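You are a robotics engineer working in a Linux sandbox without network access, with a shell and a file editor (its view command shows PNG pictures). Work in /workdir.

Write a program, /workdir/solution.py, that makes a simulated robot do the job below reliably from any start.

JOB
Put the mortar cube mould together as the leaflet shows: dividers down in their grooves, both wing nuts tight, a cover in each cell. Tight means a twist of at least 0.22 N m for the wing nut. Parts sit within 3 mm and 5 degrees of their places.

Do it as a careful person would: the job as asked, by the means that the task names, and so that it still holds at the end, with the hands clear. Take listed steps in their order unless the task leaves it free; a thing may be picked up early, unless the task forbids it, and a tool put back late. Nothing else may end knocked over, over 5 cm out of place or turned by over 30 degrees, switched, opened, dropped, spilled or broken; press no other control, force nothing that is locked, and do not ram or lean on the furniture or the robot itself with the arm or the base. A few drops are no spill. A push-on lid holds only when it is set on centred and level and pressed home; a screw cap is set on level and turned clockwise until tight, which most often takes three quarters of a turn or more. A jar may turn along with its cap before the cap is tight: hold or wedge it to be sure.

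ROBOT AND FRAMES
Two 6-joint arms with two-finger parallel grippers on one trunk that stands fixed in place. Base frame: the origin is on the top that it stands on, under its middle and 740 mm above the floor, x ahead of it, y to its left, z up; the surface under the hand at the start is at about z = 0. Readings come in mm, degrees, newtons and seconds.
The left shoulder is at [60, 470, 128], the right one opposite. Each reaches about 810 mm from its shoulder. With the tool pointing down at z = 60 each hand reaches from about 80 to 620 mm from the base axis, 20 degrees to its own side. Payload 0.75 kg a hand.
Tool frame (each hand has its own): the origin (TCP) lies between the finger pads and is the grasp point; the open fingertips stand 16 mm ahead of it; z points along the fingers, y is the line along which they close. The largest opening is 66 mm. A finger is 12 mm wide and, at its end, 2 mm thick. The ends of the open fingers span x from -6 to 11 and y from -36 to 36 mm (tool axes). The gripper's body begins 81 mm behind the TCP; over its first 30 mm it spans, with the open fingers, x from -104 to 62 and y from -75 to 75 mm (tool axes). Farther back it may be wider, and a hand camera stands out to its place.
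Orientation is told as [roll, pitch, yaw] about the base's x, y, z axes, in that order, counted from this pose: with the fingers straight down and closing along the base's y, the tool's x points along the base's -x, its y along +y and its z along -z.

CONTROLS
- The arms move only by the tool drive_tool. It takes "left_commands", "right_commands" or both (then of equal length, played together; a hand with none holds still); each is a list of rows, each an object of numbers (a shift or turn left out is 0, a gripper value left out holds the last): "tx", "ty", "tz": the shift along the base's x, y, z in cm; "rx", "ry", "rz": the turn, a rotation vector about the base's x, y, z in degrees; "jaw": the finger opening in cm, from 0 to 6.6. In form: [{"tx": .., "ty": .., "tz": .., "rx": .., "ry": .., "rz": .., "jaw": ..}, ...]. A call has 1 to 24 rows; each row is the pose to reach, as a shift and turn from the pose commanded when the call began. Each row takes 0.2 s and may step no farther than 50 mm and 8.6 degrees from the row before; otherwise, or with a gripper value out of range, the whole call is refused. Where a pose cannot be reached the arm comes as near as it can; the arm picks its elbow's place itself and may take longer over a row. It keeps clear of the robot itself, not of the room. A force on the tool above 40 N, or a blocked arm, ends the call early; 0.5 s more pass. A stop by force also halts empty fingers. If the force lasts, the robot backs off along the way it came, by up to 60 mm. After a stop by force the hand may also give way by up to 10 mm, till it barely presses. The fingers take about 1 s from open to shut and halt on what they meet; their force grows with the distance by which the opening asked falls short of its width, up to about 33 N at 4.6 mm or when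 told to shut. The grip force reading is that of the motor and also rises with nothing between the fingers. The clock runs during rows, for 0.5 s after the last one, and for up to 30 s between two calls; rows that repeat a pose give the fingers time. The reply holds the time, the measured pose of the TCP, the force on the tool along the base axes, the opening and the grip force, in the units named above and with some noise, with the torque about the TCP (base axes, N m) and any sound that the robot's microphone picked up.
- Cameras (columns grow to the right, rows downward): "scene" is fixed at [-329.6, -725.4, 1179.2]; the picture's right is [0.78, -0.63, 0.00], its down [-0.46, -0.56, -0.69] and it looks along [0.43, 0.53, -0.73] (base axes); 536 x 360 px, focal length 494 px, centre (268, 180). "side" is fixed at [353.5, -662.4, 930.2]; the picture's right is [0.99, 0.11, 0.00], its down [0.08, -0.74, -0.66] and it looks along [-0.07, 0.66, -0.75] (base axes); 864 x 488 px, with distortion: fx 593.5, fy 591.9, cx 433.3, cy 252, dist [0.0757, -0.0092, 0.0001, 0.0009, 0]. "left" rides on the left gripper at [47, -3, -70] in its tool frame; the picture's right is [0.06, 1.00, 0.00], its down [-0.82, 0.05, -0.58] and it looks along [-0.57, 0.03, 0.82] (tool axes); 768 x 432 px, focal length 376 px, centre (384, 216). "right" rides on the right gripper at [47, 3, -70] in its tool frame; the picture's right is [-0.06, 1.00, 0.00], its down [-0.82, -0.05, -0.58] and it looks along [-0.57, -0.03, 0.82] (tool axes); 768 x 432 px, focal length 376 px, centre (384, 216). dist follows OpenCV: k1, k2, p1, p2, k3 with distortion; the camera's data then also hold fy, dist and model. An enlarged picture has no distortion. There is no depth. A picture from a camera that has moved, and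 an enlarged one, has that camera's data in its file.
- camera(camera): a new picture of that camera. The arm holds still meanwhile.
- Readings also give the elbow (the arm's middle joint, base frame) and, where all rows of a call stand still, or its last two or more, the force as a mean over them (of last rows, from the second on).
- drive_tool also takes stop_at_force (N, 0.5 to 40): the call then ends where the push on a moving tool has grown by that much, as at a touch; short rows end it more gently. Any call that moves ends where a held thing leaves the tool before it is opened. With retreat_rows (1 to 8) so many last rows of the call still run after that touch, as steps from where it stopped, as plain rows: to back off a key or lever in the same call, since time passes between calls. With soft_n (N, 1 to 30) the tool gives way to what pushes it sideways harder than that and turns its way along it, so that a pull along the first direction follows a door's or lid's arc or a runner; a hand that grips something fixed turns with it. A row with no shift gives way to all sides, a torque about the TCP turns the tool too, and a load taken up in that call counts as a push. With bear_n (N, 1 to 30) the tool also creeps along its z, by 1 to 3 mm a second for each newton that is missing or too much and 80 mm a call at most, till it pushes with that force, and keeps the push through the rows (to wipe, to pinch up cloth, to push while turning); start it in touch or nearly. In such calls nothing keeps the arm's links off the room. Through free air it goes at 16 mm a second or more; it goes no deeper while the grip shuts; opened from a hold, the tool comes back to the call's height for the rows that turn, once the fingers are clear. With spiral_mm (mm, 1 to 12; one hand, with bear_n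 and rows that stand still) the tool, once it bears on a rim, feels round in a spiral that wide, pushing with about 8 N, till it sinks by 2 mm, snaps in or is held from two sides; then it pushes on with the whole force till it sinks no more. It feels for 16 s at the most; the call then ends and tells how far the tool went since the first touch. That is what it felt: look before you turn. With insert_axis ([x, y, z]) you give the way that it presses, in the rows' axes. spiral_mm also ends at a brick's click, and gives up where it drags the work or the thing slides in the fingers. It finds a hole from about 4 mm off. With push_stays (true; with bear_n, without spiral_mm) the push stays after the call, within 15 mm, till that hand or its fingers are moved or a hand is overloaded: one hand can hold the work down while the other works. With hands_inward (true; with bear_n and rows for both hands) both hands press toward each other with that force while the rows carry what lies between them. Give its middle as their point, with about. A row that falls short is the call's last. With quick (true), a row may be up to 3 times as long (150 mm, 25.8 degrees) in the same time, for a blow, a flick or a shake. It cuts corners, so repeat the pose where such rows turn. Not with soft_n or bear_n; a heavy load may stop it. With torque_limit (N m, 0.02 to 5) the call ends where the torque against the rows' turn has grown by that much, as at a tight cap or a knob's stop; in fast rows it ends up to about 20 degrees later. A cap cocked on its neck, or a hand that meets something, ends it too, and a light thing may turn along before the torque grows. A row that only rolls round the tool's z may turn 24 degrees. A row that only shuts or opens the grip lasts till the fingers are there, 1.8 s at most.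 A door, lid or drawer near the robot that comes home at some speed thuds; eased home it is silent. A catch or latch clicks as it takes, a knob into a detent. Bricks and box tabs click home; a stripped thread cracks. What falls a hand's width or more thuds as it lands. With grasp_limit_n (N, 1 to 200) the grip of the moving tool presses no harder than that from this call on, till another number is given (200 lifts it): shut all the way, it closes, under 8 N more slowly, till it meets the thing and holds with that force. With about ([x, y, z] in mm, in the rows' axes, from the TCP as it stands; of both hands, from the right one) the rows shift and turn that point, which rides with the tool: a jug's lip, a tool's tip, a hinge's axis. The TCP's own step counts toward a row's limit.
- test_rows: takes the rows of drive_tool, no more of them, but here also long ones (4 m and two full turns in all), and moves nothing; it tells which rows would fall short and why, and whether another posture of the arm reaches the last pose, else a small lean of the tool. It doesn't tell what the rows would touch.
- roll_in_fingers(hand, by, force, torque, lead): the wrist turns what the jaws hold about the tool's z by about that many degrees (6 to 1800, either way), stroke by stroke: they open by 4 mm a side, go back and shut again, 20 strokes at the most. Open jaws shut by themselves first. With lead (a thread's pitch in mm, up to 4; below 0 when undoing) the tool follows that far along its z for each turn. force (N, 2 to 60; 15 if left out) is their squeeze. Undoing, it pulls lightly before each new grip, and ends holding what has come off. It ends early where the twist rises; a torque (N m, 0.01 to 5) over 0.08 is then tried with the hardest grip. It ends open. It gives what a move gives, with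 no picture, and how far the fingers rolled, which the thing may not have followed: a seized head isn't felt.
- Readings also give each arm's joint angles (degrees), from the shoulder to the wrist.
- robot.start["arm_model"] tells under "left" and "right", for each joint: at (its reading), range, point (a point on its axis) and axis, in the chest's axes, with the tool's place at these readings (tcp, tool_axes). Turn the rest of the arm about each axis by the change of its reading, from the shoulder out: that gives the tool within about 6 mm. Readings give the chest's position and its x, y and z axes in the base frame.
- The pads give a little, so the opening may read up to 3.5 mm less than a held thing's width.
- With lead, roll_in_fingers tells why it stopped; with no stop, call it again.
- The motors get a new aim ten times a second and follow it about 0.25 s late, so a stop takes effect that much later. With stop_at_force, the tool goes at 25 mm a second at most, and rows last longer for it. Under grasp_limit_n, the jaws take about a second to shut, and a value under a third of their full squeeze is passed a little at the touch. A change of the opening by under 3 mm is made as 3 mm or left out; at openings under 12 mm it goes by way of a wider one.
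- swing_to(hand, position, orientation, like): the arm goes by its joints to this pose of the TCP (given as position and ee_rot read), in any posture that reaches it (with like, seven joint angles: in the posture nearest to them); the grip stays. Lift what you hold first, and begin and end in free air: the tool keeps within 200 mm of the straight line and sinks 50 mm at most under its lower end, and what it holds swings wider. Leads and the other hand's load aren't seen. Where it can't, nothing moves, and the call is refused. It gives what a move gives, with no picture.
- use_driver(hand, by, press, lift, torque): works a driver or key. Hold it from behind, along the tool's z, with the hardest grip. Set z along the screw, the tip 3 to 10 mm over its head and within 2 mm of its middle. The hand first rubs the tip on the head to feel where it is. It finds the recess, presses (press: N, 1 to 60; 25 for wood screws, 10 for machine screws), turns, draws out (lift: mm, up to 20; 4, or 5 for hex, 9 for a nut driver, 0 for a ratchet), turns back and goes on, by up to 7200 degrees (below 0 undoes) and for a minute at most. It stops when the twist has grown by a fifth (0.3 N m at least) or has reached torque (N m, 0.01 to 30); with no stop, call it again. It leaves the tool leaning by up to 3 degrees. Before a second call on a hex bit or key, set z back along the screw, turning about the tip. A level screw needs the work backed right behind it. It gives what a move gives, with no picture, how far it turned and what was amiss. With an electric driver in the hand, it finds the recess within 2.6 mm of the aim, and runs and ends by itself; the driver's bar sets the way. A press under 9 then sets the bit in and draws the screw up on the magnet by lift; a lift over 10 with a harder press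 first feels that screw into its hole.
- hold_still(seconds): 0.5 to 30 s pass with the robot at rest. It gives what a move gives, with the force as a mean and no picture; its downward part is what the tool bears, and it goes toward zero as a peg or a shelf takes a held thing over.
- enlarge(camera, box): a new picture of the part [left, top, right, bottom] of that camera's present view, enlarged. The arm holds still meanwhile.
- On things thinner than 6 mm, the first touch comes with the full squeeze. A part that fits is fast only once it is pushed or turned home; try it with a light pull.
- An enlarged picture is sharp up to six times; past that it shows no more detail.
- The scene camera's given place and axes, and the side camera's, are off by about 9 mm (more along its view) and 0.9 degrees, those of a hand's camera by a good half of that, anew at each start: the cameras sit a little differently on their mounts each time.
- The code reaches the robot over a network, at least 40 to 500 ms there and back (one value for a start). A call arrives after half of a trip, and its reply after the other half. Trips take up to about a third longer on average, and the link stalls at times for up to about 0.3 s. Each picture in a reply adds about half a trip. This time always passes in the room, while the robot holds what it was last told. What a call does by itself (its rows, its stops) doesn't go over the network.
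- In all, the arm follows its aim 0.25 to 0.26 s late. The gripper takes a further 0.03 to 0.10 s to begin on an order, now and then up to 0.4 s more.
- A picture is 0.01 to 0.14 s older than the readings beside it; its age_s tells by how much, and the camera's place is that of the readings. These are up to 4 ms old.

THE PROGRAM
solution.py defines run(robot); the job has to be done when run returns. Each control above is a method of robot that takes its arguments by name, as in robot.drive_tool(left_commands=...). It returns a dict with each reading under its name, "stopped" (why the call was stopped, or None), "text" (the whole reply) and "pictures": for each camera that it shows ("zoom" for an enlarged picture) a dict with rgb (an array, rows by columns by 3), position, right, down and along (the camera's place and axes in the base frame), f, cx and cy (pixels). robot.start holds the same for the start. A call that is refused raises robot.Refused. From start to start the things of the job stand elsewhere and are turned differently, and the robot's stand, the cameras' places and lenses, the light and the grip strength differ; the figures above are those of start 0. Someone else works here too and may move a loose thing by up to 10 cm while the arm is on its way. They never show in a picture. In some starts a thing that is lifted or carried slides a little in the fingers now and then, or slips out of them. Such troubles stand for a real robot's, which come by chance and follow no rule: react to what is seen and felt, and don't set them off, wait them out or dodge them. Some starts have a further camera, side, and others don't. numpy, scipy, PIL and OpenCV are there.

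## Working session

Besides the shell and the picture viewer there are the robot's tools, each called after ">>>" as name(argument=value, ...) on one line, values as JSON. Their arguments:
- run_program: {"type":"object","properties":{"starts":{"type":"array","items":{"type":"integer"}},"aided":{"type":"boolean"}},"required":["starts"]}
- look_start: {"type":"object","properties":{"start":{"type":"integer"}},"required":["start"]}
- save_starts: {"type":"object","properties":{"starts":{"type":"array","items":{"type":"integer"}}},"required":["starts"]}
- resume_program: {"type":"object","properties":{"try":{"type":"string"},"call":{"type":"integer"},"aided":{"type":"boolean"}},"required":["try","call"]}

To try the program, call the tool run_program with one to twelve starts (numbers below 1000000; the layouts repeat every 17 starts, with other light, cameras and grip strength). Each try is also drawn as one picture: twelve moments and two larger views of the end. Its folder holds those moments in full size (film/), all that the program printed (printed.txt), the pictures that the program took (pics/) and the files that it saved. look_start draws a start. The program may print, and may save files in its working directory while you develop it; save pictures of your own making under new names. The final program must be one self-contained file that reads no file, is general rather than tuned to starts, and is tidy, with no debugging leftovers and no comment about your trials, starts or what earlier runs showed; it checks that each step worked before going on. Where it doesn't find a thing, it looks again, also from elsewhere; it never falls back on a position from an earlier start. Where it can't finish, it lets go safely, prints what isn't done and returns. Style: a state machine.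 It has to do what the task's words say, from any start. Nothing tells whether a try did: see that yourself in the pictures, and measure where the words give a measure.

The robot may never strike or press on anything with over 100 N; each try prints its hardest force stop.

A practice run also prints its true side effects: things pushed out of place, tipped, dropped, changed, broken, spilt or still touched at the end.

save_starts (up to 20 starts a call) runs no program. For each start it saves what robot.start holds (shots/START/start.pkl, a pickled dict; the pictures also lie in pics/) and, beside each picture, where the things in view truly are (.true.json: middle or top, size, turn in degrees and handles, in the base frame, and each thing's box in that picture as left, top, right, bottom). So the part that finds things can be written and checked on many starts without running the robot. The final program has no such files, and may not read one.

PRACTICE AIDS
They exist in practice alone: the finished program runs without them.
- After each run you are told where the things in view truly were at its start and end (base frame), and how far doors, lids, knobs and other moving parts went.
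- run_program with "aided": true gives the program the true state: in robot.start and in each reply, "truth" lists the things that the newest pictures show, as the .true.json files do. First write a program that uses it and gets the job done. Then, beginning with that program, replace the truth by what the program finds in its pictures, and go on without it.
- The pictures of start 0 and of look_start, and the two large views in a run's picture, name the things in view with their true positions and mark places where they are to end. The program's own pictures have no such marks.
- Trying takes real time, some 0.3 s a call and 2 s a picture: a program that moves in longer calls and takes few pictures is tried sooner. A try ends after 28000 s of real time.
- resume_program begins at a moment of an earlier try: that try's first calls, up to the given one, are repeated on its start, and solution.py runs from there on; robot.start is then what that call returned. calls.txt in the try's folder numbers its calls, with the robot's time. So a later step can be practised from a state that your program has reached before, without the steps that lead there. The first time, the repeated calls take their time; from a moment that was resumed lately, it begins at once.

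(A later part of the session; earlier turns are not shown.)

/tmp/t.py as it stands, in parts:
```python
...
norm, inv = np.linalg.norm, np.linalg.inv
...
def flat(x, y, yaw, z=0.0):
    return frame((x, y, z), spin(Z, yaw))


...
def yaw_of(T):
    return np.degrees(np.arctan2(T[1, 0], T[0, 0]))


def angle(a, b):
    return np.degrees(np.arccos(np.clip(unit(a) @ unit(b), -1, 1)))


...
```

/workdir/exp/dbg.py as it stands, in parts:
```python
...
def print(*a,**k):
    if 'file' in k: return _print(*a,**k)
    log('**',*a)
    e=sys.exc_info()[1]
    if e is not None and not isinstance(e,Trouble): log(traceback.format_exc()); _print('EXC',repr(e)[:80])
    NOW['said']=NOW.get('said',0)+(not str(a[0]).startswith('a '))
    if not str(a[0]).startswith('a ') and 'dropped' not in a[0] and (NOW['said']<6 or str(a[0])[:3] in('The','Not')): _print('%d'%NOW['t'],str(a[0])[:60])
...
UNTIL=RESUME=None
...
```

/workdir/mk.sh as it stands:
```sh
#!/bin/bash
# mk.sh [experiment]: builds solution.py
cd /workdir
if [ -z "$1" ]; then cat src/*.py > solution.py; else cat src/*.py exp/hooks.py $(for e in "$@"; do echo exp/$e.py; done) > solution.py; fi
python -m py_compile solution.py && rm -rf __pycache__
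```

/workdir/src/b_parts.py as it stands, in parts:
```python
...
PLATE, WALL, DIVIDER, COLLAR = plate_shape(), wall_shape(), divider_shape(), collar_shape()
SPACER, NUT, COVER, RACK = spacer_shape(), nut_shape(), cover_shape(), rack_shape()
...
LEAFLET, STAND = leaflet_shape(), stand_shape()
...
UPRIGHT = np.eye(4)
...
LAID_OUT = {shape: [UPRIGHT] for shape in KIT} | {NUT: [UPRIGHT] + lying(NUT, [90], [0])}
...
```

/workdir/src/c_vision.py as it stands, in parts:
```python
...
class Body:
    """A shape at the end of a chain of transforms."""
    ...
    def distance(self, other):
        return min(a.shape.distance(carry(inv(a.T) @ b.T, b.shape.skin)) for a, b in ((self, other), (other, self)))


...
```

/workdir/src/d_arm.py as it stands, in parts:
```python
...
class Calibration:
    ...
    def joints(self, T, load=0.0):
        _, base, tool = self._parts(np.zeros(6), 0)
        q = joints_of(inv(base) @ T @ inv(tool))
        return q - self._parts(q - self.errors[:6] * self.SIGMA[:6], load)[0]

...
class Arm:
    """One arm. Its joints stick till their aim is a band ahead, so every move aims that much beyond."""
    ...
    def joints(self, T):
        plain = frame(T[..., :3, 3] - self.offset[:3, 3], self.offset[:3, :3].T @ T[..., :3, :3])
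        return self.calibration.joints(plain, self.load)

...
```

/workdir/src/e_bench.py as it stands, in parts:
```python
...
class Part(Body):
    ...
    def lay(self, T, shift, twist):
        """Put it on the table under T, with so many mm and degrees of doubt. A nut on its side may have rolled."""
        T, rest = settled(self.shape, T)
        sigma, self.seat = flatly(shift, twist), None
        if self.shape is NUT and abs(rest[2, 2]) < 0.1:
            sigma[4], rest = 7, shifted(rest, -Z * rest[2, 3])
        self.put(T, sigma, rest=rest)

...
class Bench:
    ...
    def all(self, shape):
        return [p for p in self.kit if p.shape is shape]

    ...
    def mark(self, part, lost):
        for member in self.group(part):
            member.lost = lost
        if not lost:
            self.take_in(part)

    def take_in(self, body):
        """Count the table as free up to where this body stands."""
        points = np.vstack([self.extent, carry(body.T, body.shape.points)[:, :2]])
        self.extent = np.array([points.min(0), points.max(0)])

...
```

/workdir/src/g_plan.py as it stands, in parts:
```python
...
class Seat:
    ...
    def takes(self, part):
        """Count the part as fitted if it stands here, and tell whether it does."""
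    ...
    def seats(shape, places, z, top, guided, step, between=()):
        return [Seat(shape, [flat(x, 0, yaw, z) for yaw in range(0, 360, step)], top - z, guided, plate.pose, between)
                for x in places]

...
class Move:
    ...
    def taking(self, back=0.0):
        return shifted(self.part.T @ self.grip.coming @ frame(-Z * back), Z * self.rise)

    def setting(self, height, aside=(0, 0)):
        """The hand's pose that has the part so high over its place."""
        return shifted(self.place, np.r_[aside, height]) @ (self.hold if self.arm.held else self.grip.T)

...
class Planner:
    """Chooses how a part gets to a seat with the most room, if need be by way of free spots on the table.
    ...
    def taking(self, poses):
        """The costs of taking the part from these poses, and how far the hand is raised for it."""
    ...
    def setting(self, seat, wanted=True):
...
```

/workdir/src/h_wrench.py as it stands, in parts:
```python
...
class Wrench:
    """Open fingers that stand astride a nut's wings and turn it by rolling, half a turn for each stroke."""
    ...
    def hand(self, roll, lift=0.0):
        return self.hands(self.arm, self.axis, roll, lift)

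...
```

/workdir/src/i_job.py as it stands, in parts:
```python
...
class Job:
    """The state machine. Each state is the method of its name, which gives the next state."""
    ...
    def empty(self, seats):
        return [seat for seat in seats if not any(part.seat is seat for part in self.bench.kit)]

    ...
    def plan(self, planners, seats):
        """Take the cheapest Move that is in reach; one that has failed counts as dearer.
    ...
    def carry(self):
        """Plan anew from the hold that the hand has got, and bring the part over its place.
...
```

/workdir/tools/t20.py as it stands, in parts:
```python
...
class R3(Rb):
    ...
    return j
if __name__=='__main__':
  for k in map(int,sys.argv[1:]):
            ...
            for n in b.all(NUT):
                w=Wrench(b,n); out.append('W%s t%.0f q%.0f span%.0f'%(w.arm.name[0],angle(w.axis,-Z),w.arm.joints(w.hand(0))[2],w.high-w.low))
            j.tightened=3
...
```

```bash
cd /workdir; cat tools/dev.py | head -50; cat src/b_parts.py | sed -n 1,216p
```

```text
import sys,time; sys.path.insert(0,'/workdir/tools')
from common import *
for f in sorted(glob.glob('/workdir/src/*.py')): exec(compile(open(f).read(),f,'exec'))
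exec(open('/workdir/exp/hooks.py').read())
class Rb:
    def __init__(s,i): s.start=start(i); s.start['truth']=truth(i)
    def hold_still(s,**k): return s.start
    def camera(s,**k): return s.start

# ---------------------------------------------------------------- the kit and the gripper (mm, N)

PLATE_TOP, PIN_TOP, STUD_TOP = 14.0, 27.5, 97.0
STUD_X, PIN_X, PIN_Y = 126.0, 99.0, 32.0
GROOVES, CELLS = (-84.0, -28.0, 28.0, 84.0), (-56.0, 0.0, 56.0)
WALL_TOP = PLATE_TOP + 50
LUG_TOP = WALL_TOP + 6
SPACER_TOP = LUG_TOP + 20
RACK_FLOOR, RACK_SLOTS = 6.0, (-54.0, -18.0, 18.0, 54.0)
PLUG = 6.0
THREAD_TOP, PITCH = 96.7, 1.25


def plate_shape():
    s = Shape("plate", "grey", period=180)
    s.box((-144.6, -54.6, 0), (144.6, 54.6, PLATE_TOP))
    for a in (-1, 1):
        s.cone(a * STUD_X, 0, PLATE_TOP, 3.95, STUD_TOP - 2, 3.95)
        s.cone(a * STUD_X, 0, STUD_TOP - 2, 3.95, STUD_TOP, 3.1, seen=False)
        s.rim(a * STUD_X, 0, STUD_TOP, 3.1)
        for y in (-PIN_Y, PIN_Y):
            s.cone(a * PIN_X, y, PLATE_TOP, 2.85, PIN_TOP - 3.5, 2.85)
            s.cone(a * PIN_X, y, PIN_TOP - 3.5, 2.85, PIN_TOP, 1.2)
            s.rim(a * PIN_X, y, PIN_TOP, 1.2)
            s.rim(a * PIN_X, y, PLATE_TOP, 2.85, hollow=True)
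    return s.finish()


def wall_shape():
    """Its grooves are on its -y side."""
    s = Shape("wall", "grey", 3.8)
    half, thick, groove, floor = 108, 6.95, 3.6, -3.05
    face = [(-half, -thick)]
    for x in GROOVES:
        face += [(x - groove, -thick), (x - groove, floor), (x + groove, floor), (x + groove, -thick)]
    face += [(half, -thick)]
    s.outline([(x, y, 50) for x, y in face + [(half, thick), (-half, thick)]], Z, 50)
    s.block((-half, floor, 0), (half, thick, 50))
    for (x0, _), (x1, _) in zip(face[::4], face[1::4]):
        s.block((x0, -thick, 0), (x1, 0, 50))
    for x in (-PIN_X, PIN_X):
        s.rim(x, 0, 50, 3.5, bore=True)
    return s.finish()


def divider_shape():
    s = Shape("divider", "brass", 1.0, 180)
    s.box((-2.85, -28.35, 0), (2.85, 28.35, 50))
    return s.finish()


def collar_shape():
    s = Shape("collar", "blue", 1.5, 180)
    (x0, y0), (x1, y1), top, lug = (85.6, 29.5), (89.45, 33.4), 19.8, 5.8
    s.outline([(-x1, -y1, top), (x1, -y1, top), (x1, y1, top), (-x1, y1, top)], Z, top)
    s.outline([(-x0, -y0, top), (-x0, y0, top), (x0, y0, top), (x0, -y0, top)], Z, top)
    for a in (-1, 1):
        s.block((-x1, a * y0, 0), (x1, a * y1, top))
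        s.block((a * x0, -y1, 0), (a * x1, y1, top))
        s.box((a * x1, -a * 18, 0), (a * 141, a * 18, lug), skip=(3,))
        s.rim(a * STUD_X, 0, lug, 4.8, bore=True)
        s.edge((a * x1, -18, lug), (a * x1, 18, lug), Z, a * X, hollow=True)
    return s.finish()


def spacer_shape():
    s = Shape("spacer", "dark", 0.2, 0)
    s.cone(0, 0, 0, 11, 20, 11)
    for z, up in ((0, -1), (20, 1)):
        s.rim(0, 0, z, 11, up)
        s.rim(0, 0, z, 4.4, up, bore=True)
    return s.finish()


def nut_shape():
    """Its wings stand out along x."""
    s = Shape("wing nut", "grey", 0.3, 180)
    s.cone(0, 0, 0, 9.05, 12.35, 9.05)
    for z, up in ((0, -1), (12.35, 1)):
        s.rim(0, 0, z, 9.05, up)
        s.rim(0, 0, z, 4.25, up, bore=True)
    for a in (-1, 1):
        wing = np.array([(a * x, -a * 2.1, z) for x, z in
                         ((8.85, 3), (15.1, 5.75), (21.85, 14.5), (21.8, 24), (14.1, 24), (7.5, 12.35))])
        s.outline(wing, -a * Y, 4.2, skip=(5,))
        s.solids.append(Solid(np.vstack([wing, wing * [1, -1, 1]])))
    return s.finish()


def cover_shape():
    s = Shape("cover", "orange", 0.4, 90)
    s.box((-23.3, -23.3, 0), (23.3, 23.3, PLUG))
    s.box((-26.7, -26.7, PLUG), (26.7, 26.7, 9.7))
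    s.cone(0, 0, 9.7, 8.5, 21, 8.5)
    s.cone(0, 0, 24, 10.2, 38, 10.2)
    s.cone(0, 0, 21, 8.5, 40, 9.5, seen=False)
    s.rim(0, 0, 9.7, 8.5, hollow=True)
    s.rim(0, 0, 39.3, 9.5)
    return s.finish()


def rack_shape():
    s = Shape("rack", "wood", period=180)
    s.box((-70, -34.9, 0), (70, 34.9, 5.5))
    ends = [-70] + [x + a * 4 for x in RACK_SLOTS for a in (-1, 1)] + [70]
    for x0, x1 in zip(ends[::2], ends[1::2]):
        s.box((x0, -34.9, 5.5), (x1, 34.9, 15.5), back=False)
    return s.finish()


def finger_shape(side):
    """In the tool's axes, with its pad at y = 0."""
    s = Shape("finger", "dark")
    front, back, heel, tip, knuckle = np.array(
        [(9, 0, 16), (-0.7, 0, 16), (-23.2, 6.1, -45), (9.1, 1.9, 16), (18.4, 21.5, -30)]) * [1, side, 1]
    s.edge(front, back, -side * Y, Z)
    s.edge(back, heel, -side * Y, -X)
    s.edge(tip, tip + 0.8 * (knuckle - tip), X, side * Y + 0.3 * Z)
    rest = np.array([(-0.7, 1.9, 16), (-23.2, 28, -45), (18, 2, -45), (18, 28, -45)]) * [1, side, 1]
    s.solids.append(Solid(np.vstack([front, back, heel, tip, knuckle, rest])))
    s.block((-23, side * 5, -78), (23, side * 43, -37))
    return s.finish()


def palm_shape():
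    s = Shape("palm", "dark")
    s.block((-26, -76, -115), (31, 76, -74))
    s.block((-35, -62, -110), (-26, 62, -72))
    s.block((-106, -24, -150), (-26, 24, -82))
    s.block((31, -16, -92), (63, 16, -58))
    s.block((-36, -40, -235), (36, 40, -115))
    return s.finish(13)


def leaflet_shape():
    """Its foot runs along y, and it leans back along x."""
    s = Shape("leaflet", "white")
    up, half = np.array([152, 0, 262.5]), 213.3 * Y
    s.outline([half, -half, up - half, up + half], unit(np.cross(up, Y)), 2, back=False)
    for share in np.arange(0, 1, 0.05):
        low, high = share * up, (share + 0.05) * up
        s.solids.append(Solid([p + side * half for p in (low, high, low + 4 * X, high + 4 * X) for side in (-1, 1)]))
    s.solids.append(Solid([p + side * half for p in (4 * X, 190 * X, 40 * Z + 190 * X, 40 * Z + 25 * X) for side in (-1, 1)]))
    return s.finish(40)


def stand_shape():
    """The robot's post, which leans back, and the feet of its arms."""
    s = Shape("stand", "dark")
    s.cone(0, 0, 0, 55, 100, 45, seen=False)
    s.solids.append(Solid(np.vstack([corners((x - 30, -30, z), (x + 30, 30, z)) for x, z in ((-10, 100), (-220, 850))])))
    for y in (-470, 470):
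        s.cone(60, y, 0, 110, 15, 110, seen=False)
        s.cone(60, y, 0, 65, 170, 65, seen=False)
    return s.finish(200)


def limb_shape(length):
    s = Shape("limb", "dark")
    s.block((-45, -45, -40), (45, 45, length + 45))
    return s.finish(200)


def block_shape(low, high):
    s = Shape("block", "dark")
    s.block(low, high)
    return s.finish(500)


PLATE, WALL, DIVIDER, COLLAR = plate_shape(), wall_shape(), divider_shape(), collar_shape()
SPACER, NUT, COVER, RACK = spacer_shape(), nut_shape(), cover_shape(), rack_shape()
FINGERS, PALM, LIMB = {side: finger_shape(side) for side in (-1, 1)}, palm_shape(), limb_shape(303)
LEAFLET, STAND = leaflet_shape(), stand_shape()
KIT = {PLATE: 1, COLLAR: 1, COVER: 3, RACK: 1, WALL: 2, NUT: 2, SPACER: 2, DIVIDER: 4}
REVERSIBLE = (WALL, DIVIDER, SPACER)
UPRIGHT = np.eye(4)


def lying(shape, tilts, rolls):
    """Poses of a part that touches the table, rolled about its own z and then tilted about x by these angles."""
    turns = [spin(X, tilt) @ spin(Z, roll) for tilt in tilts for roll in rolls]
    return [frame((0, -R[1] @ shape.middle, -np.min(shape.points @ R[2])), R) for R in turns]


QUARTERS = (0, 90, 180, 270)
# How a part may be found at first, how else it can come to rest, and from which leans it falls upright.
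LAID_OUT = {shape: [UPRIGHT] for shape in KIT} | {NUT: [UPRIGHT] + lying(NUT, [90], [0])}
FALLEN = {WALL: lying(WALL, [90], QUARTERS), DIVIDER: lying(DIVIDER, [90], QUARTERS),
          SPACER: lying(SPACER, [90], range(0, 360, 30)),
          COVER: lying(COVER, [120], QUARTERS) + lying(COVER, [180], [0]),
          NUT: lying(NUT, [90], (15, 165, 195, 345)) + lying(NUT, [119], (0, 180))}
LEANING = {COVER: lying(COVER, (20, 40), QUARTERS), NUT: lying(NUT, (20, 33), (0, 180))}


def rests_of(shape):
    return LAID_OUT[shape] + FALLEN.get(shape, [])


def unlike(shape, poses):
    """Those of the poses that don't merely repeat another by the shape's symmetry."""
    return [T for T in poses if (np.degrees(np.arctan2(*T[2, :2].round(6) + 0.0)) + 0.1) % 360 < max(shape.period, 1)]


def tumbles_of(shape):
    """A coarse grid of all the ways in which a part may lie across other things."""
    poses = [UPRIGHT]
    for tilt in np.arange(22.5, 91 if shape in REVERSIBLE else 181, 22.5):
        poses += lying(shape, [tilt], np.linspace(0, 360, 4 * round(4 * np.sin(np.radians(tilt))) or 1, endpoint=False))
    return [T for T in unlike(shape, poses) if np.max(carry(T, shape.points)[:, 2]) < 140]


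def settled(shape, T):
    """The pose that a part takes when it is let go at T on the table, and the rest that it is then in."""
    rest = max(rests_of(shape), key=lambda rest: rest[2, :3] @ T[2, :3])
    return flat(*carry(T, shape.middle)[:2], yaw_of(T @ inv(rest))) @ rest, rest
```

```bash
cd /workdir/tools; cat > t43.py <<'E'
# offline planner on random layouts like the real ones
from t20 import *
def layout(seed):
    g=np.random.default_rng(seed); U=g.uniform; placed=[]
    def put(shape,gen,rest=UPRIGHT):
        for _ in range(3000):
            T=flat(*gen())@rest; B=Body(shape,T); P=carry(T,shape.points)
            if P[:,0].min()<35 or P[:,0].max()>(545 if abs(T[1,3]-80)<260 else 680) or P[:,1].min()<-335 or P[:,1].max()>600: continue
            if norm(P[:,:2],axis=1).min()<95 or min(norm(P[:,:2]-[60,s*470],axis=1).min() for s in(1,-1))<160: continue
            if all(norm(B.middle-o.middle)>shape.radius+o.shape.radius+20 or norm(B.middle-o.middle)>30 and B.distance(o)>18 and cv2.intersectConvexConvex(*[cv2.convexHull(carry(x.T,x.shape.points)[:,:2].astype(np.float32)) for x in(B,o)])[0]==0 for o in placed):
                placed.append(B); return T
        raise RuntimeError
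    out=[]
    odd=seed%2
    out.append((PLATE,put(PLATE,lambda:(U(195,400),U(-120,330),U(-15,15)) if odd else (U(300,375),U(30,150),U(78,102)))))
    out.append((RACK,put(RACK,lambda:(U(130,400),U(220,440),U(-128,-58)))))
    out.append((COLLAR,put(COLLAR,lambda:(U(170,545),U(-295,-140) if U()<.8 else U(-140,200),U(-25,25)))))
    for _ in range(2): out.append((WALL,put(WALL,lambda:(U(130,530),U(-290,470),g.choice([0,90,90,90])+g.choice([0,180])+U(-20,20)))))
    for _ in range(3): out.append((COVER,put(COVER,lambda:(U(60,635),U(160,575),U(0,360)))))
    for _ in range(2): out.append((SPACER,put(SPACER,lambda:(U(65,510),U(-290,225),0))))
    for _ in range(2): out.append((NUT,put(NUT,lambda:(U(110,505),U(-280,220),U(0,360)),LAID_OUT[NUT][1])))
    return out
def job_rand(seed):
    j=Job(R3(0)); b=j.bench; b.reaches=lambda *a:True
    for s,T in layout(seed):
        p=next(p for p in b.all(s) if p.lost); p.lay(T,1,1); b.mark(p,False)
    b.leaflet=Body(LEAFLET,flat(560,100,0)); b.take_in(b.leaflet)
    return j
def play(j):
    b=j.bench; out=[]; n=0
    try:
      while (seats:=j.open_seats) and n<40:
        n+=1
        if seats[0].shape is COVER and not j.tight:
            for nut in b.all(NUT):
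                w=Wrench(b,nut); t=angle(w.axis,-Z)
                if t>20: out.append('W%s t%.0f q%.0f span%.0f'%(w.arm.name[0],t,w.arm.joints(w.hand(0))[2],w.high-w.low))
            j.tightened=3
        parts=[p for p in b.all(seats[0].shape) if not (p.seat or p.lost)]
        j.plan([Planner(b,p) for p in parts],seats); m=j.move
        q=[m.arm.joints(T)[2] for T in (m.taking(),m.setting(0))]; t=[angle(T[:3,2],-Z) for T in (m.taking(),m.setting(0))]
        if m.cost>17 or min(q)<45: out.append('%s%s %s c%.0f t%.0f/%.0f q%.0f/%.0f'%(m.part.shape.name[:3],'' if m.seat.on else '*',m.arm.name[0],m.cost,*t,*q))
        if m.seat.on: m.part.put(m.place,(1,1),m.seat.on); m.seat.takes(m.part)
        else: m.part.lay(m.place,1,1)
    except Trouble as e: out.append(str(e).upper()+str([(int(p.T[0,3]),int(p.T[1,3]),int(yaw_of(p.T))) for p in parts]))
    return n,out
if __name__=='__main__':
  for k in range(int(sys.argv[1]),int(sys.argv[2])):
    try: j=job_rand(k)
    except RuntimeError: continue
    P=j.bench.plate.T; n,out=play(j)
    print(k,'pl(%d,%d,%d)'%(P[0,3],P[1,3],yaw_of(P)),n,' | '.join(out),flush=True)
E
(OMP_NUM_THREADS=1 nice -n 15 python t43.py 0 60 > /tmp/t43.out 2>&1 &); cd ..; cat > exp/walls.py <<'E'
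DROPS=[WALL,DIVIDER]; UNTIL=lambda job: not job.empty(job.steps[0]+job.steps[1]) or NOW['t']>3000
_follow3=Arm.follow
def follow3(self,path,*a,**k):
    # one wall and two dividers fall
    if self.held and self.held not in DROPPED and sum(p.shape is self.held.shape for p in DROPPED)>=(1 if self.held.shape is WALL else 2): DROPPED.append(self.held)
    _follow3(self,path,*a,**k)
Arm.follow=follow3
E
./mk.sh dbg drop walls; sleep 100; cat /tmp/t43.out
```

```text
0 pl(347,62,78) 15 
1 pl(389,20,-2) 15 Wl t32 q55 span300
2 pl(319,65,97) 15 
```

>>> run_program(starts=[210,211,212,213,214,215,216,217,218,219])

```text
start 210: the simulator could not run this start; take another

start 211: the program ran to its end; ended at 1965 s after 722 calls; force stops 0; side effects: none; picture: runs/062_start211/film.png
truly, at the start (base frame, mm): mould plate middle [349.0, 77.0, 49.0], turned -91.0 degrees; mould wall middle [482.0, 240.0, 25.0], turned -84.0 degrees; mould wall middle [436.0, 21.0, 25.0], turned 92.0 degrees; divider middle [297.0, 420.0, 31.0], turned -68.0 degrees; divider middle [310.0, 387.0, 31.0], turned -68.0 degrees; divider middle [324.0, 354.0, 31.0], turned -68.0 degrees; divider middle [337.0, 320.0, 31.0], turned -68.0 degrees; filling collar middle [341.0, -190.0, 10.0], turned 4.0 degrees; spacer middle [258.0, 12.0, 10.0], turned -58.0 degrees; spacer middle [279.0, -287.0, 10.0], turned 119.0 degrees; cell cover middle [451.0, 507.0, 20.0], turned 124.0 degrees; cell cover middle [420.0, 329.0, 20.0], turned 88.0 degrees; cell cover middle [220.0, 224.0, 20.0], turned 136.0 degrees; wing nut middle [478.0, -38.0, 9.0], turned -87.0 degrees; wing nut middle [194.0, 35.0, 9.0], turned -4.0 degrees; pier brick middle [438.0, -359.0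, 17.0], turned 93.0 degrees
truly, at the end (base frame, mm): 
198 DROP wall
367 grasp: the fingers do not get round the wall
603 DROP divider
1089 reach: the divider has moved
1131 DROP divider
1964 Not done: collar, spacer, spacer, wing nut, wing nut, cover,

start 212: the simulator could not run this start; take another

start 213: the program ran to its end; ended at 1323 s after 565 calls; force stops 0; side effects: none; picture: runs/062_start213/film.png
truly, at the start (base frame, mm): mould plate middle [358.0, 43.0, 49.0], turned -91.0 degrees; mould wall middle [390.0, 430.0, 25.0], turned -107.0 degrees; mould wall middle [476.0, -33.0, 25.0], turned 72.0 degrees; divider middle [284.0, 482.0, 31.0], turned -88.0 degrees; divider middle [285.0, 446.0, 31.0], turned -88.0 degrees; divider middle [287.0, 410.0, 31.0], turned -88.0 degrees; divider middle [288.0, 374.0, 31.0], turned -88.0 degrees; filling collar middle [335.0, -202.0, 10.0], turned 0.0 degrees; spacer middle [257.0, 35.0, 10.0], turned -97.0 degrees; spacer middle [156.0, -131.0, 10.0], turned 86.0 degrees; cell cover middle [148.0, 191.0, 20.0], turned -121.0 degrees; cell cover middle [62.0, 270.0, 20.0], turned 79.0 degrees; cell cover middle [315.0, 265.0, 20.0], turned -35.0 degrees; wing nut middle [234.0, -89.0, 9.0], turned -16.0 degrees; wing nut middle [423.0, -280.0, 9.0], turned -31.0 degrees; pier brick middle [438.0, -359.0, 17.0], turned 93.0 degrees
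truly, at the end (base frame, mm): mould plate middle [358.0, 43.0, 49.0], turned -91.0 degrees; mould wall middle [390.0, 43.0, 39.0], turned -91.0 degrees; mould wall middle [326.0, 44.0, 39.0], turned 89.0 degrees; divider middle [359.0, 127.0, 39.0], turned 89.0 degrees; divider middle [359.0, 71.0, 39.0], turned 89.0 degrees; divider middle [358.0, 15.0, 39.0], turned 90.0 degrees; divider middle [357.0, -41.0, 39.0], turned -91.0 degrees; filling collar middle [335.0, -202.0, 10.0], turned 0.0 degrees; spacer middle [257.0, 35.0, 10.0], turned -97.0 degrees; spacer middle [156.0, -131.0, 10.0], turned 86.0 degrees; cell cover middle [148.0, 191.0, 20.0], turned -121.0 degrees; cell cover middle [62.0, 270.0, 20.0], turned 79.0 degrees; cell cover middle [274.0, 320.0, 20.0], turned -53.0 degrees; wing nut middle [234.0, -89.0, 9.0], turned -16.0 degrees; wing nut middle [423.0, -280.0, 9.0], turned -31.0 degrees; keystone middle [474.0, -780.0, 36.0], turned -95.0 degrees
197 DROP wall
581 DROP divider
664 DROP divider
1322 Not done: collar, spacer, spacer, wing nut, wing nut, cover,

start 214: the simulator could not run this start; take another

start 215: the program ran to its end; ended at 1127 s after 326 calls; force stops 0; side effects: none; picture: runs/062_start215/film.png
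truly, at the start (base frame, mm): mould plate middle [324.0, 127.0, 49.0], turned -91.0 degrees; mould wall middle [496.0, 126.0, 25.0], turned -87.0 degrees; mould wall middle [319.0, -285.0, 25.0], turned 4.0 degrees; divider middle [271.0, 463.0, 31.0], turned -117.0 degrees; divider middle [255.0, 431.0, 31.0], turned -117.0 degrees; divider middle [238.0, 399.0, 31.0], turned -117.0 degrees; divider middle [222.0, 367.0, 31.0], turned -117.0 degrees; filling collar middle [365.0, -198.0, 10.0], turned 4.0 degrees; spacer middle [421.0, 183.0, 10.0], turned -98.0 degrees; spacer middle [149.0, -2.0, 10.0], turned -8.0 degrees; cell cover middle [598.0, 472.0, 20.0], turned 84.0 degrees; cell cover middle [402.0, 325.0, 20.0], turned 156.0 degrees; cell cover middle [200.0, 271.0, 20.0], turned -36.0 degrees; wing nut middle [176.0, 144.0, 9.0], turned -39.0 degrees; wing nut middle [208.0, -24.0, 9.0], turned 55.0 degrees; pier brick middle [438.0, -359.0, 17.0], turned 93.0 degrees
truly, at the end (base frame, mm): mould plate middle [324.0, 127.0, 49.0], turned -91.0 degrees; mould wall middle [356.0, 127.0, 39.0], turned -91.0 degrees; mould wall middle [292.0, 128.0, 39.0], turned 89.0 degrees; divider middle [316.0, 410.0, 3.0], turned -131.0 degrees; divider middle [253.0, 429.0, 31.0], turned -117.0 degrees; divider middle [238.0, 399.0, 31.0], turned -117.0 degrees; divider middle [325.0, 174.0, 17.0], turned 179.0 degrees; filling collar middle [365.0, -198.0, 10.0], turned 4.0 degrees; spacer middle [421.0, 183.0, 10.0], turned -98.0 degrees; spacer middle [149.0, -2.0, 10.0], turned -8.0 degrees; cell cover middle [598.0, 472.0, 20.0], turned 84.0 degrees; cell cover middle [402.0, 325.0, 20.0], turned 156.0 degrees; cell cover middle [200.0, 271.0,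 20.0], turned -36.0 degrees; wing nut middle [176.0, 144.0, 9.0], turned -39.0 degrees; wing nut middle [208.0, -24.0, 9.0], turned 55.0 degrees; keystone middle [474.0, -780.0, 36.0], turned -95.0 degrees
168 DROP wall
395 DROP divider
444 reach: the divider has moved
480 DROP divider
493 choose: no way is found to take a divider to its place
1126 Not done: divider, divider, divider, divider, collar, spacer

start 216: the simulator could not run this start; take another

start 217: the program ran to its end; ended at 3152 s after 1561 calls; force stops 2, the hardest at 40 N; side effects: none; picture: runs/062_start217/film.png
truly, at the start (base frame, mm): mould plate middle [360.0, 67.0, 49.0], turned -93.0 degrees; mould wall middle [474.0, 210.0, 25.0], turned -91.0 degrees; mould wall middle [494.0, -75.0, 25.0], turned 84.0 degrees; divider middle [396.0, 372.0, 31.0], turned -124.0 degrees; divider middle [375.0, 342.0, 31.0], turned -124.0 degrees; divider middle [355.0, 313.0, 31.0], turned -124.0 degrees; divider middle [335.0, 283.0, 31.0], turned -124.0 degrees; filling collar middle [296.0, -276.0, 10.0], turned 15.0 degrees; spacer middle [138.0, 89.0, 10.0], turned 56.0 degrees; spacer middle [256.0, -29.0, 10.0], turned -142.0 degrees; cell cover middle [144.0, 164.0, 20.0], turned -96.0 degrees; cell cover middle [228.0, 206.0, 20.0], turned -50.0 degrees; cell cover middle [210.0, 291.0, 20.0], turned -102.0 degrees; wing nut middle [371.0, -155.0, 9.0], turned 114.0 degrees; wing nut middle [221.0, 119.0, 9.0], turned -104.0 degrees; pier brick middle [438.0, -409.0, 17.0], turned 93.0 degrees
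truly, at the end (base frame, mm): mould plate middle [352.0, 69.0, 49.0], turned -90.0 degrees; mould wall middle [385.0, 68.0, 39.0], turned -90.0 degrees; mould wall middle [324.0, 69.0, 40.0], turned 87.0 degrees; divider middle [353.0, -16.0, 39.0], turned -90.0 degrees; divider middle [353.0, 40.0, 73.0], turned -90.0 degrees; divider middle [177.0, 17.0, 25.0], turned -89.0 degrees; divider middle [335.0, 283.0, 31.0], turned -124.0 degrees; filling collar middle [296.0, -276.0, 10.0], turned 15.0 degrees; spacer middle [138.0, 89.0, 10.0], turned 56.0 degrees; spacer middle [246.0, -38.0, 10.0], turned -162.0 degrees; cell cover middle [144.0, 164.0, 20.0], turned -96.0 degrees; cell cover middle [228.0, 206.0, 20.0], turned -50.0 degrees; cell cover middle [210.0, 291.0, 20.0], turned -102.0 degrees; wing nut middle [371.0, -155.0, 9.0], turned 114.0 degrees; wing nut middle [221.0, 119.0, 9.0], turned -104.0 degrees; keystone middle [474.0, -830.0, 36.0], turned -95.0 degrees
200 DROP wall
381 carry: the wall is not seen in the hand
411 carry: the wall is not seen in the hand
435 carry: the wall is not seen in the hand
457 carry: the wall is not seen in the hand
1312 DROP divider
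1743 DROP divider
3152 Not done: divider, divider, divider, collar, spacer, spacer,

start 218: the simulator could not run this start; take another

start 219: the simulator could not run this start; take another
```

```bash
cd /workdir; free -m; df -h /workdir | tail -1; pgrep -af t43; cat /tmp/t43.out | cut -c1-200; ls runs | grep 062; for d in runs/062*; do echo $d $(tail -1 $d/log.txt 2>/dev/null| cut -c1-60); done
```

```text
               total        used        free      shared  buff/cache   available
Mem:            3984         551        2872          13         856        3432
Swap:              0           0           0
/dev/vda        252G   19G   63G  24% /
0 pl(347,62,78) 15 
1 pl(389,20,-2) 15 Wl t32 q55 span300
2 pl(319,65,97) 15 
3 pl(314,-77,-2) 14 
4 pl(370,91,101) 16 
5 pl(360,243,0) 18 
6 pl(340,71,86) 16 
7 pl(323,283,8) 17 
8 pl(324,148,85) 14 
9 pl(373,9,3) 16 Wl t32 q61 span300
10 pl(371,54,97) 16 win* r c23 t30/15 q55/97
11 pl(322,46,0) 15 
12 pl(318,143,82) 16 
13 pl(372,264,9) 17 
14 pl(362,73,94) 15 
15 pl(337,247,-4) 16 
16 pl(342,81,80) 16 
17 pl(368,-47,1) 14 Wr t27 q63 span300
18 pl(329,116,84) 15 
19 pl(355,122,-5) 17 
20 pl(321,85,80) 17 
21 pl(355,152,6) 17 
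22 pl(327,53,80) 16 
23 pl(337,168,-11) 17 
24 pl(324,78,91) 16 
25 pl(227,-119,-8) 16 Wr t21 q102 span300
26 pl(336,58,79) 16 
27 pl(338,21,-11) 14 Wr t27 q60 span300
28 pl(363,136,96) 16 
29 pl(249,-61,-14) 15 Wr t21 q92 span300
30 pl(317,81,80) 15 
31 pl(380,-89,5) 20 Wr t21 q60 span300
32 pl(312,98,87) 16 win* l c20 t10/47 q76/81
33 pl(285,135,12) 15 
34 pl(300,134,83) 15 
35 pl(264,86,13) 16 
36 pl(313,77,99) 15 
37 pl(339,177,-12) 18 win* l c18 t10/5 q133/77
38 pl(336,59,95) 16 
39 pl(297,122,-10) 14 NO WAY IS FOUND TO TAKE A WING NUT TO ITS PLACE[(508, 75, -96)]
40 pl(354,113,100) 16 
41 pl(390,225,-11) 17 
42 pl(358,82,98) 16 
43 pl(328,-100,-14) 17 
44 pl(309,60,87) 17 
45 pl(312,117,7) 17 
46 pl(367,39,84) 15 
47 pl(347,219,-1) 16 
48 pl(329,101,90) 16 win* l c19 t35/5 q59/73
49 pl(269,146,-3) 17 win* r c23 t0/57 q42/105
50 pl(359,130,91) 16 
51 pl(388,18,-7) 14 Wl t37 q59 span300
52 pl(346,98,90) 16 win* l c17 t0/57 q125/106
53 pl(197,203,-5) 17 Wl t21 q126 span300
062_start210
062_start211
062_start212
062_start213
062_start214
062_start215
062_start216
062_start217
062_start218
062_start219
runs/062_start210 109 183.2 look#18 x1 l hand [0.5 -0.7 1.1 -0.0 0.2 -0.0]
runs/062_start211 722 1964.8 NOTES.md backup exp mk.sh pics runs shots solution.py src start0 tools view Not done: collar, spacer, spacer, wing nut, w
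runs/062_start212 101 164.6 look#16 x1 l hand [-1.3 0.2 0.4 0.3 0.3 0.2] s
runs/062_start213 565 1322.6 NOTES.md backup exp mk.sh pics runs shots solution.py src start0 tools view Not done: collar, spacer, spacer, wing nut, w
runs/062_start214 99 168.5 look#15 x1 l hand [0.2 0.2 1.0 0.2 0.0 0.0] su
runs/062_start215 326 1126.9 NOTES.md backup exp mk.sh pics runs shots solution.py src start0 tools view Not done: divider, divider, divider, divider,
runs/062_start216 107 175.5 look#18 x1 l hand [-0.7 -0.2 -1.2 -0.0 0.4 -0.
runs/062_start217 1561 3152.0 NOTES.md backup exp mk.sh pics runs shots solution.py src start0 tools view Not done: divider, divider, divider, collar,
runs/062_start218 99 189.3 look#15 x1 l hand [-0.2 0.3 0.5 0.0 0.0 -0.1]
runs/062_start219 62 123.7 look#10 x8 r hand [0.0 0.0 0.0 0.0 -0.0 0.0] s
```

```bash
cd /workdir; for d in runs/051_start174 runs/051_start184; do tail -2 $d/log.txt | cut -c1-100; stat -c %y $d/log.txt; cat $d/printed.txt | tail -3; done; for n in 210 211 212 213 215 217 219; do echo $n; ls -l --time-style=full-iso runs/062_start$n/looks/*.tru | awk '{print substr($7,1,8), substr($9,length($9)-7,4)}' | sed -n '9,20p' | tr '\n' ' '; echo; cat runs/062_start$n/printed.txt | head -3; done; grep -m3 rummage runs/062_start21[1357]/log.txt | cut -c1-150; head -30 runs/062_start219/log.txt | cut -c1-150
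```

```text
 116  186.7 SEEK
 119  191.8   look#20 x1 l hand [0.9 -0.4 0.2 -0.3 -0.6 -0.1] sup [0.79 2402.40] 0.4s
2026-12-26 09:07:45.555626184 +0000
162 DROP wall
179 reach: the wall is not where it was
 194  558.4   look#39 x1 r hand [-0.1 1.1 -0.0 -0.2 0.0 -0.0] sup [0.73 3377.35] 0.5s
 194  558.4   discover 3.8s [] missing ['wall'] 
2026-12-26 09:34:34.347694040 +0000
222 DROP wall
210
12:11:30 0064 12:11:37 0067 12:11:42 0070 12:11:47 0073 12:11:52 0078 12:12:06 0087 12:12:14 0095 12:12:24 0108 
169 DROP wall
211
12:12:09 0064 12:12:12 0067 12:12:17 0070 12:12:22 0073 12:12:28 0078 12:12:45 0087 12:23:12 0095 12:23:29 0107 12:25:34 0112 12:25:44 0122 12:25:50 0126 12:25:57 0130 
198 DROP wall
367 grasp: the fingers do not get round the wall
603 DROP divider
212
12:11:21 0063 12:11:24 0066 12:11:29 0071 12:11:43 0080 12:11:50 0088 12:11:59 0100 
153 DROP wall
213
12:11:33 0064 12:11:38 0067 12:11:44 0070 12:11:50 0073 12:11:58 0078 12:12:20 0098 12:12:32 0105 12:12:41 0114 12:23:14 0127 12:25:31 0135 12:25:40 0145 12:25:46 0149 
197 DROP wall
581 DROP divider
664 DROP divider
215
12:11:41 0064 12:11:46 0067 12:11:51 0070 12:11:56 0075 12:12:09 0085 12:12:16 0092 12:12:26 0104 12:25:06 0109 12:25:16 0117 12:25:22 0121 12:25:27 0125 12:25:32 0130 
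168 DROP wall
395 DROP divider
444 reach: the divider has moved
217
12:12:03 0064 12:12:08 0067 12:12:23 0070 12:12:28 0073 12:12:34 0078 12:23:08 0087 12:23:18 0093 12:23:34 0106 12:25:42 0111 12:25:52 0119 12:26:11 0124 12:26:18 0131 
200 DROP wall
381 carry: the wall is not seen in the hand
411 carry: the wall is not seen in the hand
219

runs/062_start211/log.txt: 109  214.2   rummage wall [359 210 215] [360 238 16] up [0.00 -0.93 -0.38] yaw -1 free True 36s 
runs/062_start211/log.txt: 260  616.7   rummage divider [368 246 150] none 12s 
runs/062_start211/log.txt: 264  659.3   rummage divider [368 246 150] none 12s 
runs/062_start213/log.txt: 129  209.2   rummage wall [381 178 165] [383 217 12] up [0.00 -0.98 0.19] yaw 5 free True 37s 
runs/062_start213/log.txt: 286  592.8   rummage divider [374 163 167] none 11s 
runs/062_start213/log.txt: 313  677.7   rummage divider [371 259 158] none 12s 
runs/062_start215/log.txt: 106  182.4   rummage wall [359 111 88] [353 114 39] up [-0.00 0.01 1.00] yaw -95 free True 83s 
runs/062_start215/log.txt: 210  409.8   rummage divider [310 405 139] none 11s 
runs/062_start215/log.txt: 243  493.5   rummage divider [330 142 124] [330 159 7] up [-0.95 0.24 0.19] yaw -48 free True 11s 
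runs/062_start217/log.txt: 108  215.5   rummage wall [338 110 189] [361 81 28] up [0.12 0.99 0.12] yaw 40 free True 35s 
runs/062_start217/log.txt: 217  710.5   rummage wall [190 -110 25] [148 -76 49] up [0.23 -0.01 0.97] yaw 147 free True 31s 
runs/062_start217/log.txt: 283  906.6   rummage wall [149 -74 50] none 33s 
   5    2.6 SURVEY
  29   21.0   discover 6.5s [('plate', '[330 121 0]'), ('cover', '[372 576 0]'), ('cover', '[239 534 0]'), ('rack', '[317 394 0]'), ('wall', '[456 272
  29   21.0   scene [-8.50 -33.67 20.99 -1.05 0.22 -0.28] [0.79 7509.47]
  29   21.0   discover 1.4s [] missing ['collar', 'cover', 'spacer'] [519 136]
  29   21.0   scene [-2.49 -1.78 -3.62 -0.10 0.15 0.15] [0.78 7365.18]
  29   21.0 CALIBRATE
  32   43.3   look#3 x1 l hand [56.7 15.3 0.9 -6.3 0.8 5.2] sup [0.83 4033.36] 0.7s
  32   43.3   discover 1.3s [] missing ['collar', 'cover', 'spacer'] 
  35   49.7   look#4 x1 l hand [12.4 4.2 0.1 -0.1 0.4 -0.0] sup [0.83 4801.22] 0.8s
  35   49.7    LOST wall [469 70 0] [0.20 567.03]
  35   49.7   discover 2.7s [('cover', '[183 417 0]')] missing ['collar', 'wall', 'spacer'] 
  38   57.8   look#5 x1 l hand [0.3 1.6 -2.4 -0.1 -0.2 0.0] sup [0.86 4164.44] 0.7s
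  38   57.8   discover 2.1s [] missing ['collar', 'wall', 'spacer'] 
  41   65.7   look#6 x1 l hand [-1.0 1.1 -3.0 0.3 0.1 0.1] sup [0.77 2742.49] 0.5s
  41   65.7   discover 2.3s [] missing ['collar', 'wall', 'spacer'] 
  45   75.5   look#7 x1 l hand [0.9 -0.4 1.4 0.1 -0.1 -0.1] sup [0.84 3952.70] 0.7s
  45   75.5   discover 2.1s [] missing ['collar', 'wall', 'spacer'] 
  50   89.0   look#8 x1 l hand [-0.1 0.7 0.1 0.0 -0.1 -0.1] sup [0.72 2341.76] 0.5s
  50   89.0   discover 2.2s [] missing ['collar', 'wall', 'spacer'] 
  53   95.8   look#9 x1 l hand [0.1 -0.4 -0.4 -0.1 0.1 0.1] sup [0.84 3495.81] 0.7s
  53   95.8   discover 2.2s [] missing ['collar', 'wall', 'spacer'] 
  56  104.4   scene [4.48 17.05 4.77 0.50 -0.13 -0.33] [0.80 11163.55]
  56  104.4 CALIBRATE
  62  123.7   look#10 x8 r hand [0.0 0.0 0.0 0.0 -0.0 0.0] sup [0.15 5868.45] 6.4s
```

```bash
cd /workdir; pkill -f t43.py; cat src/c_vision_find.py; cat tools/t36.py
```

```text
# ---------------------------------------------------------------- finding things in a picture


class Pattern:
    """The level upper edges of a thing at rest, with a spot of its paint inside each.

    Its members are shapes with their poses; it looks the same after a turn by period degrees.
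    """

    MARKS = 70

    def __init__(self, members, period):
        self.members, marks = members, []
        for shape, T in members:
            s = shape.samples @ T[:3, :3].T
            s[:, 0] += T[:3, 3]
            for face in (0, 1):
                upper = s[(s[:, 2 + face, 2] > 0.4) & (np.abs(s[:, 1, 2]) < 0.4)]
                hidden = [np.any([other.hides(carry(inv(W), upper[:, 0] + Z), carry(inv(W), 5000 * (Z + side)))
                                  for other, W in members], 0) for side in (0 * Z, X, -X, Y, -Y)]
                upper = upper[np.sum(hidden, 0) + hidden[0] < 2]
                marks += [(p, np.degrees(np.arctan2(t[1], t[0])), p + 2.5 * inward, shape.paint)
                          for p, t, inward in upper[:, [0, 1, 4 + face]]]
        self.marks = [marks[k] for k in np.linspace(0, len(marks) - 1, self.MARKS).astype(int)]
        self.radius = max(norm(mark[0][:2]) for mark in self.marks)
        self.yaws = np.linspace(0, period, int(np.radians(period) * self.radius / 4) + 1, endpoint=False)


class Search:
    """Slides patterns over one view, which it lays flat at the height of each edge."""

    CELL, BORDER, WAYS, UNSEEN = 2.0, 135, 12, 30
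    # From and to, relative to the table's colour: the logarithms of brightness, red by blue, and red by green.
    TOPS = {"grey": ((0.2, 9), (-0.45, -0.12), (-9, 9)), "dark": ((-9, 0.15), (-0.42, -0.14), (-9, 9)),
            "blue": ((-9, 9), (-9, -0.48), (-9, 9)), "orange": ((-9, 9), (0.4, 9), (0.24, 9)),
            "brass": ((-9, 9), (0.2, 9), (-9, 0.22)), "wood": ((-9, 9), (0.12, 0.55), (-9, 0.22)),
            "white": ((0.4, 9), (-0.4, 0.05), (-9, 9))}

    def __init__(self, view, low, high, table=None):
        self.view, self.low = copy.copy(view), np.array(low, float)
        self.view.screens = []
        self.size = ((np.array(high) - low) / self.CELL).astype(int) + 1
        self.filled, self.layers = np.zeros(view.size[::-1], np.uint8), {}
        for body in view.bodies + view.screens:
            self.cover(body)
        self.table = self.commonest_colour() if table is None else table

    def commonest_colour(self):
        colour, seen = (layer[self.BORDER:-self.BORDER, self.BORDER:-self.BORDER] for layer in self.flattened(0))
        return np.median(np.log(colour[seen] + 3), 0) if seen.any() else np.zeros(3)

    def cover(self, body):
        """Note in each pixel up to what height a known body hides things."""
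        self.view.screens.append(body)
        for solid in body.shape.solids:
            points = carry(body.T, solid.skin(60))
            pixels, depth = self.view.project(points)
            if np.sum(depth > 10) > 2:
                outline, top = cv2.convexHull(pixels[depth > 10].astype(np.int32)), min(points[:, 2].max() + 10, 255)
                self.filled = np.maximum(self.filled, cv2.fillConvexPoly(0 * self.filled, outline, int(top)))
        self.layers = {}

    def flattened(self, height):
        """The picture as a map of the level at this height, and where that map tells something."""
        view = self.view
        level = np.c_[X * self.CELL, Y * self.CELL, [*(self.low - self.BORDER * self.CELL), height]]
        level[:, 2] -= view.T[:3, 3]
        H = np.c_[X * view.f, Y * view.f, [*view.centre, 1]] @ view.T[:3, :3].T @ level
        size = tuple(map(int, self.size + 2 * self.BORDER))
        colour, free = (cv2.warpPerspective(image, H, size, flags=cv2.INTER_LINEAR | cv2.WARP_INVERSE_MAP)
                        for image in (view.level(1), np.uint8(255) * (self.filled <= min(height, 254))))
        ahead = H[2, 0] * np.arange(size[0]) + H[2, 1] * np.arange(size[1])[:, None] + H[2, 2] > 20
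        return colour, cv2.erode(np.uint8(ahead & (free > 200)), np.ones((3, 3))) > 0

    def layer(self, height, kind):
        """From 0 to 100, over a level: an edge that runs in the way with this number, or this paint."""
        height = 2 * round(height / 2)
        if height not in self.layers:
            colour, seen = self.flattened(height)
            dx, dy = (cv2.Sobel(np.sqrt(colour + 10), -1, *way, scale=0.25) for way in ((1, 0), (0, 1)))
            xx, xy, yy = (np.einsum("ijk,ijk->ij", a, b) for a, b in ((dx, dx), (dx, dy), (dy, dy)))
            r, g, b = np.moveaxis(np.log(colour + 3) - np.float32(self.table), 2, 0)
            self.layers[height] = dict(seen=seen, slopes=(xx, xy, yy), tints=((r + g + b) / 3, r - b, r - g))
        layers = self.layers[height]
        if kind not in layers:
            if kind in self.TOPS:
                like = np.prod([np.clip(np.minimum(tint - low, high - tint) / 0.1 + 0.5, 0, 1)
                                for tint, (low, high) in zip(layers["tints"], self.TOPS[kind])], 0)
            else:
                (xx, xy, yy), (c, s) = layers["slopes"], map(float, spin(Z, kind * 180 / self.WAYS)[:2, 0])
                across = (s * s * xx - 2 * s * c * xy + c * c * yy) / (xx + yy + 1e-6)
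                like = np.square(np.square(np.square(across))) * (xx + yy) / (xx + yy + 0.3)
            like = cv2.dilate(np.uint8(100 * like * layers["seen"]), np.ones((3, 3)))
            layers[kind] = np.maximum(like, np.uint8(self.UNSEEN) * ~layers["seen"]).astype(np.uint16)
        return layers[kind]

    def scores(self, pattern, yaw):
        """For every place: how well the edges agree, times how well the paint does."""
        R, (width, height) = spin(Z, yaw), self.size
        sums = np.zeros((2, height, width), np.uint16)
        for point, way, spot, paint in pattern.marks:
            for total, p, kind in zip(sums, (point, spot), (round((way + yaw) / 180 * self.WAYS) % self.WAYS, paint)):
                column, row = np.round((R @ p)[:2] / self.CELL).astype(int) + self.BORDER
                total += self.layer(p[2], kind)[row:row + height, column:column + width]
        return cv2.blur(np.float32(sums[0]) * sums[1], (3, 3)) / (100 * pattern.MARKS) ** 2

    def guesses(self, pattern, count, least=0.35):
        """The best few poses of a pattern, with their scores."""
        peaks, chosen = [], []
        for yaw in pattern.yaws:
            scores = self.scores(pattern, yaw)
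            for _ in range(4):
                _, score, _, place = cv2.minMaxLoc(scores)
                peaks.append((score, yaw, self.low + self.CELL * np.array(place)))
                cv2.circle(scores, place, 10, 0, -1)
        for score, yaw, place in sorted(peaks, key=lambda peak: -peak[0]):
            if score > least and all(norm(place - p) > 20 or abs(wrap(yaw - a)) > 25 for _, a, p in chosen):
                chosen.append((score, yaw, place))
        return [(score, flat(*place, yaw)) for score, yaw, place in chosen[:count]]

    def finds(self, pattern, count, least):
        """Those guesses that all the edges of the thing bear out, with the weight of their evidence."""
        finds = []
        for score, T in self.guesses(pattern, count):
            pose = Pose(T, flatly(2.5, 130 / pattern.radius * (len(pattern.yaws) > 1)))
            self.view.bodies = [Body(shape, pose, W) for shape, W in pattern.members]
            fit = Fit([self.view], [pose])
            support, length = fit.support()
            if support > least and score * support ** 2 > 0.2 and fit.weakest(self.view.bodies) > 0.4:
                finds.append(((support - 0.5) * length, pose.T))
        return finds
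# replay of a seek look with rummage: t36.py run n...
from rl import *
from common import sheet
run=sys.argv[1]; ims=[]
for n in map(int,sys.argv[2:]):
    b,arm,part,doubt,scene,state=look_at(run,n); p=[p for p in b.missing() if p.handled][0]
    view=b.look(arm,part,doubt); place=(getattr(p,'falls',[])+[p.middle])[0]; b.mark(p,True)
    _f=Fit.__init__; R=[]
    def f(self,views,*a,**k):
        B=views[0].bodies[0]; _f(self,views,*a,**k); R.append((self,views,B,self.support(),self.weakest([B]),len(R)))
    Fit.__init__=f; t0=time.time(); b.rummage(view,p,place); Fit.__init__=_f; print(n,p.shape.name,'from',v(place,0),'lost',p.lost,v(p.middle),v(p.T[2,:3],2),'%.0fs'%(time.time()-t0))
    R.sort(key=lambda r:-(r[3][0]-.5)*r[3][1])
    for fit,views,B,s,w,k in R[:3]: print('  #%d'%k,v(B.middle,0),v(B.T[2,:3],2),v([*s,w],2))
    fit,views,B=R[0][:3]
    ims+=[cv2.resize(draw(fit,x)[...,::-1],(640,375)) for x in views]
cv2.imwrite('../view/a.png',sheet(ims,2))
```

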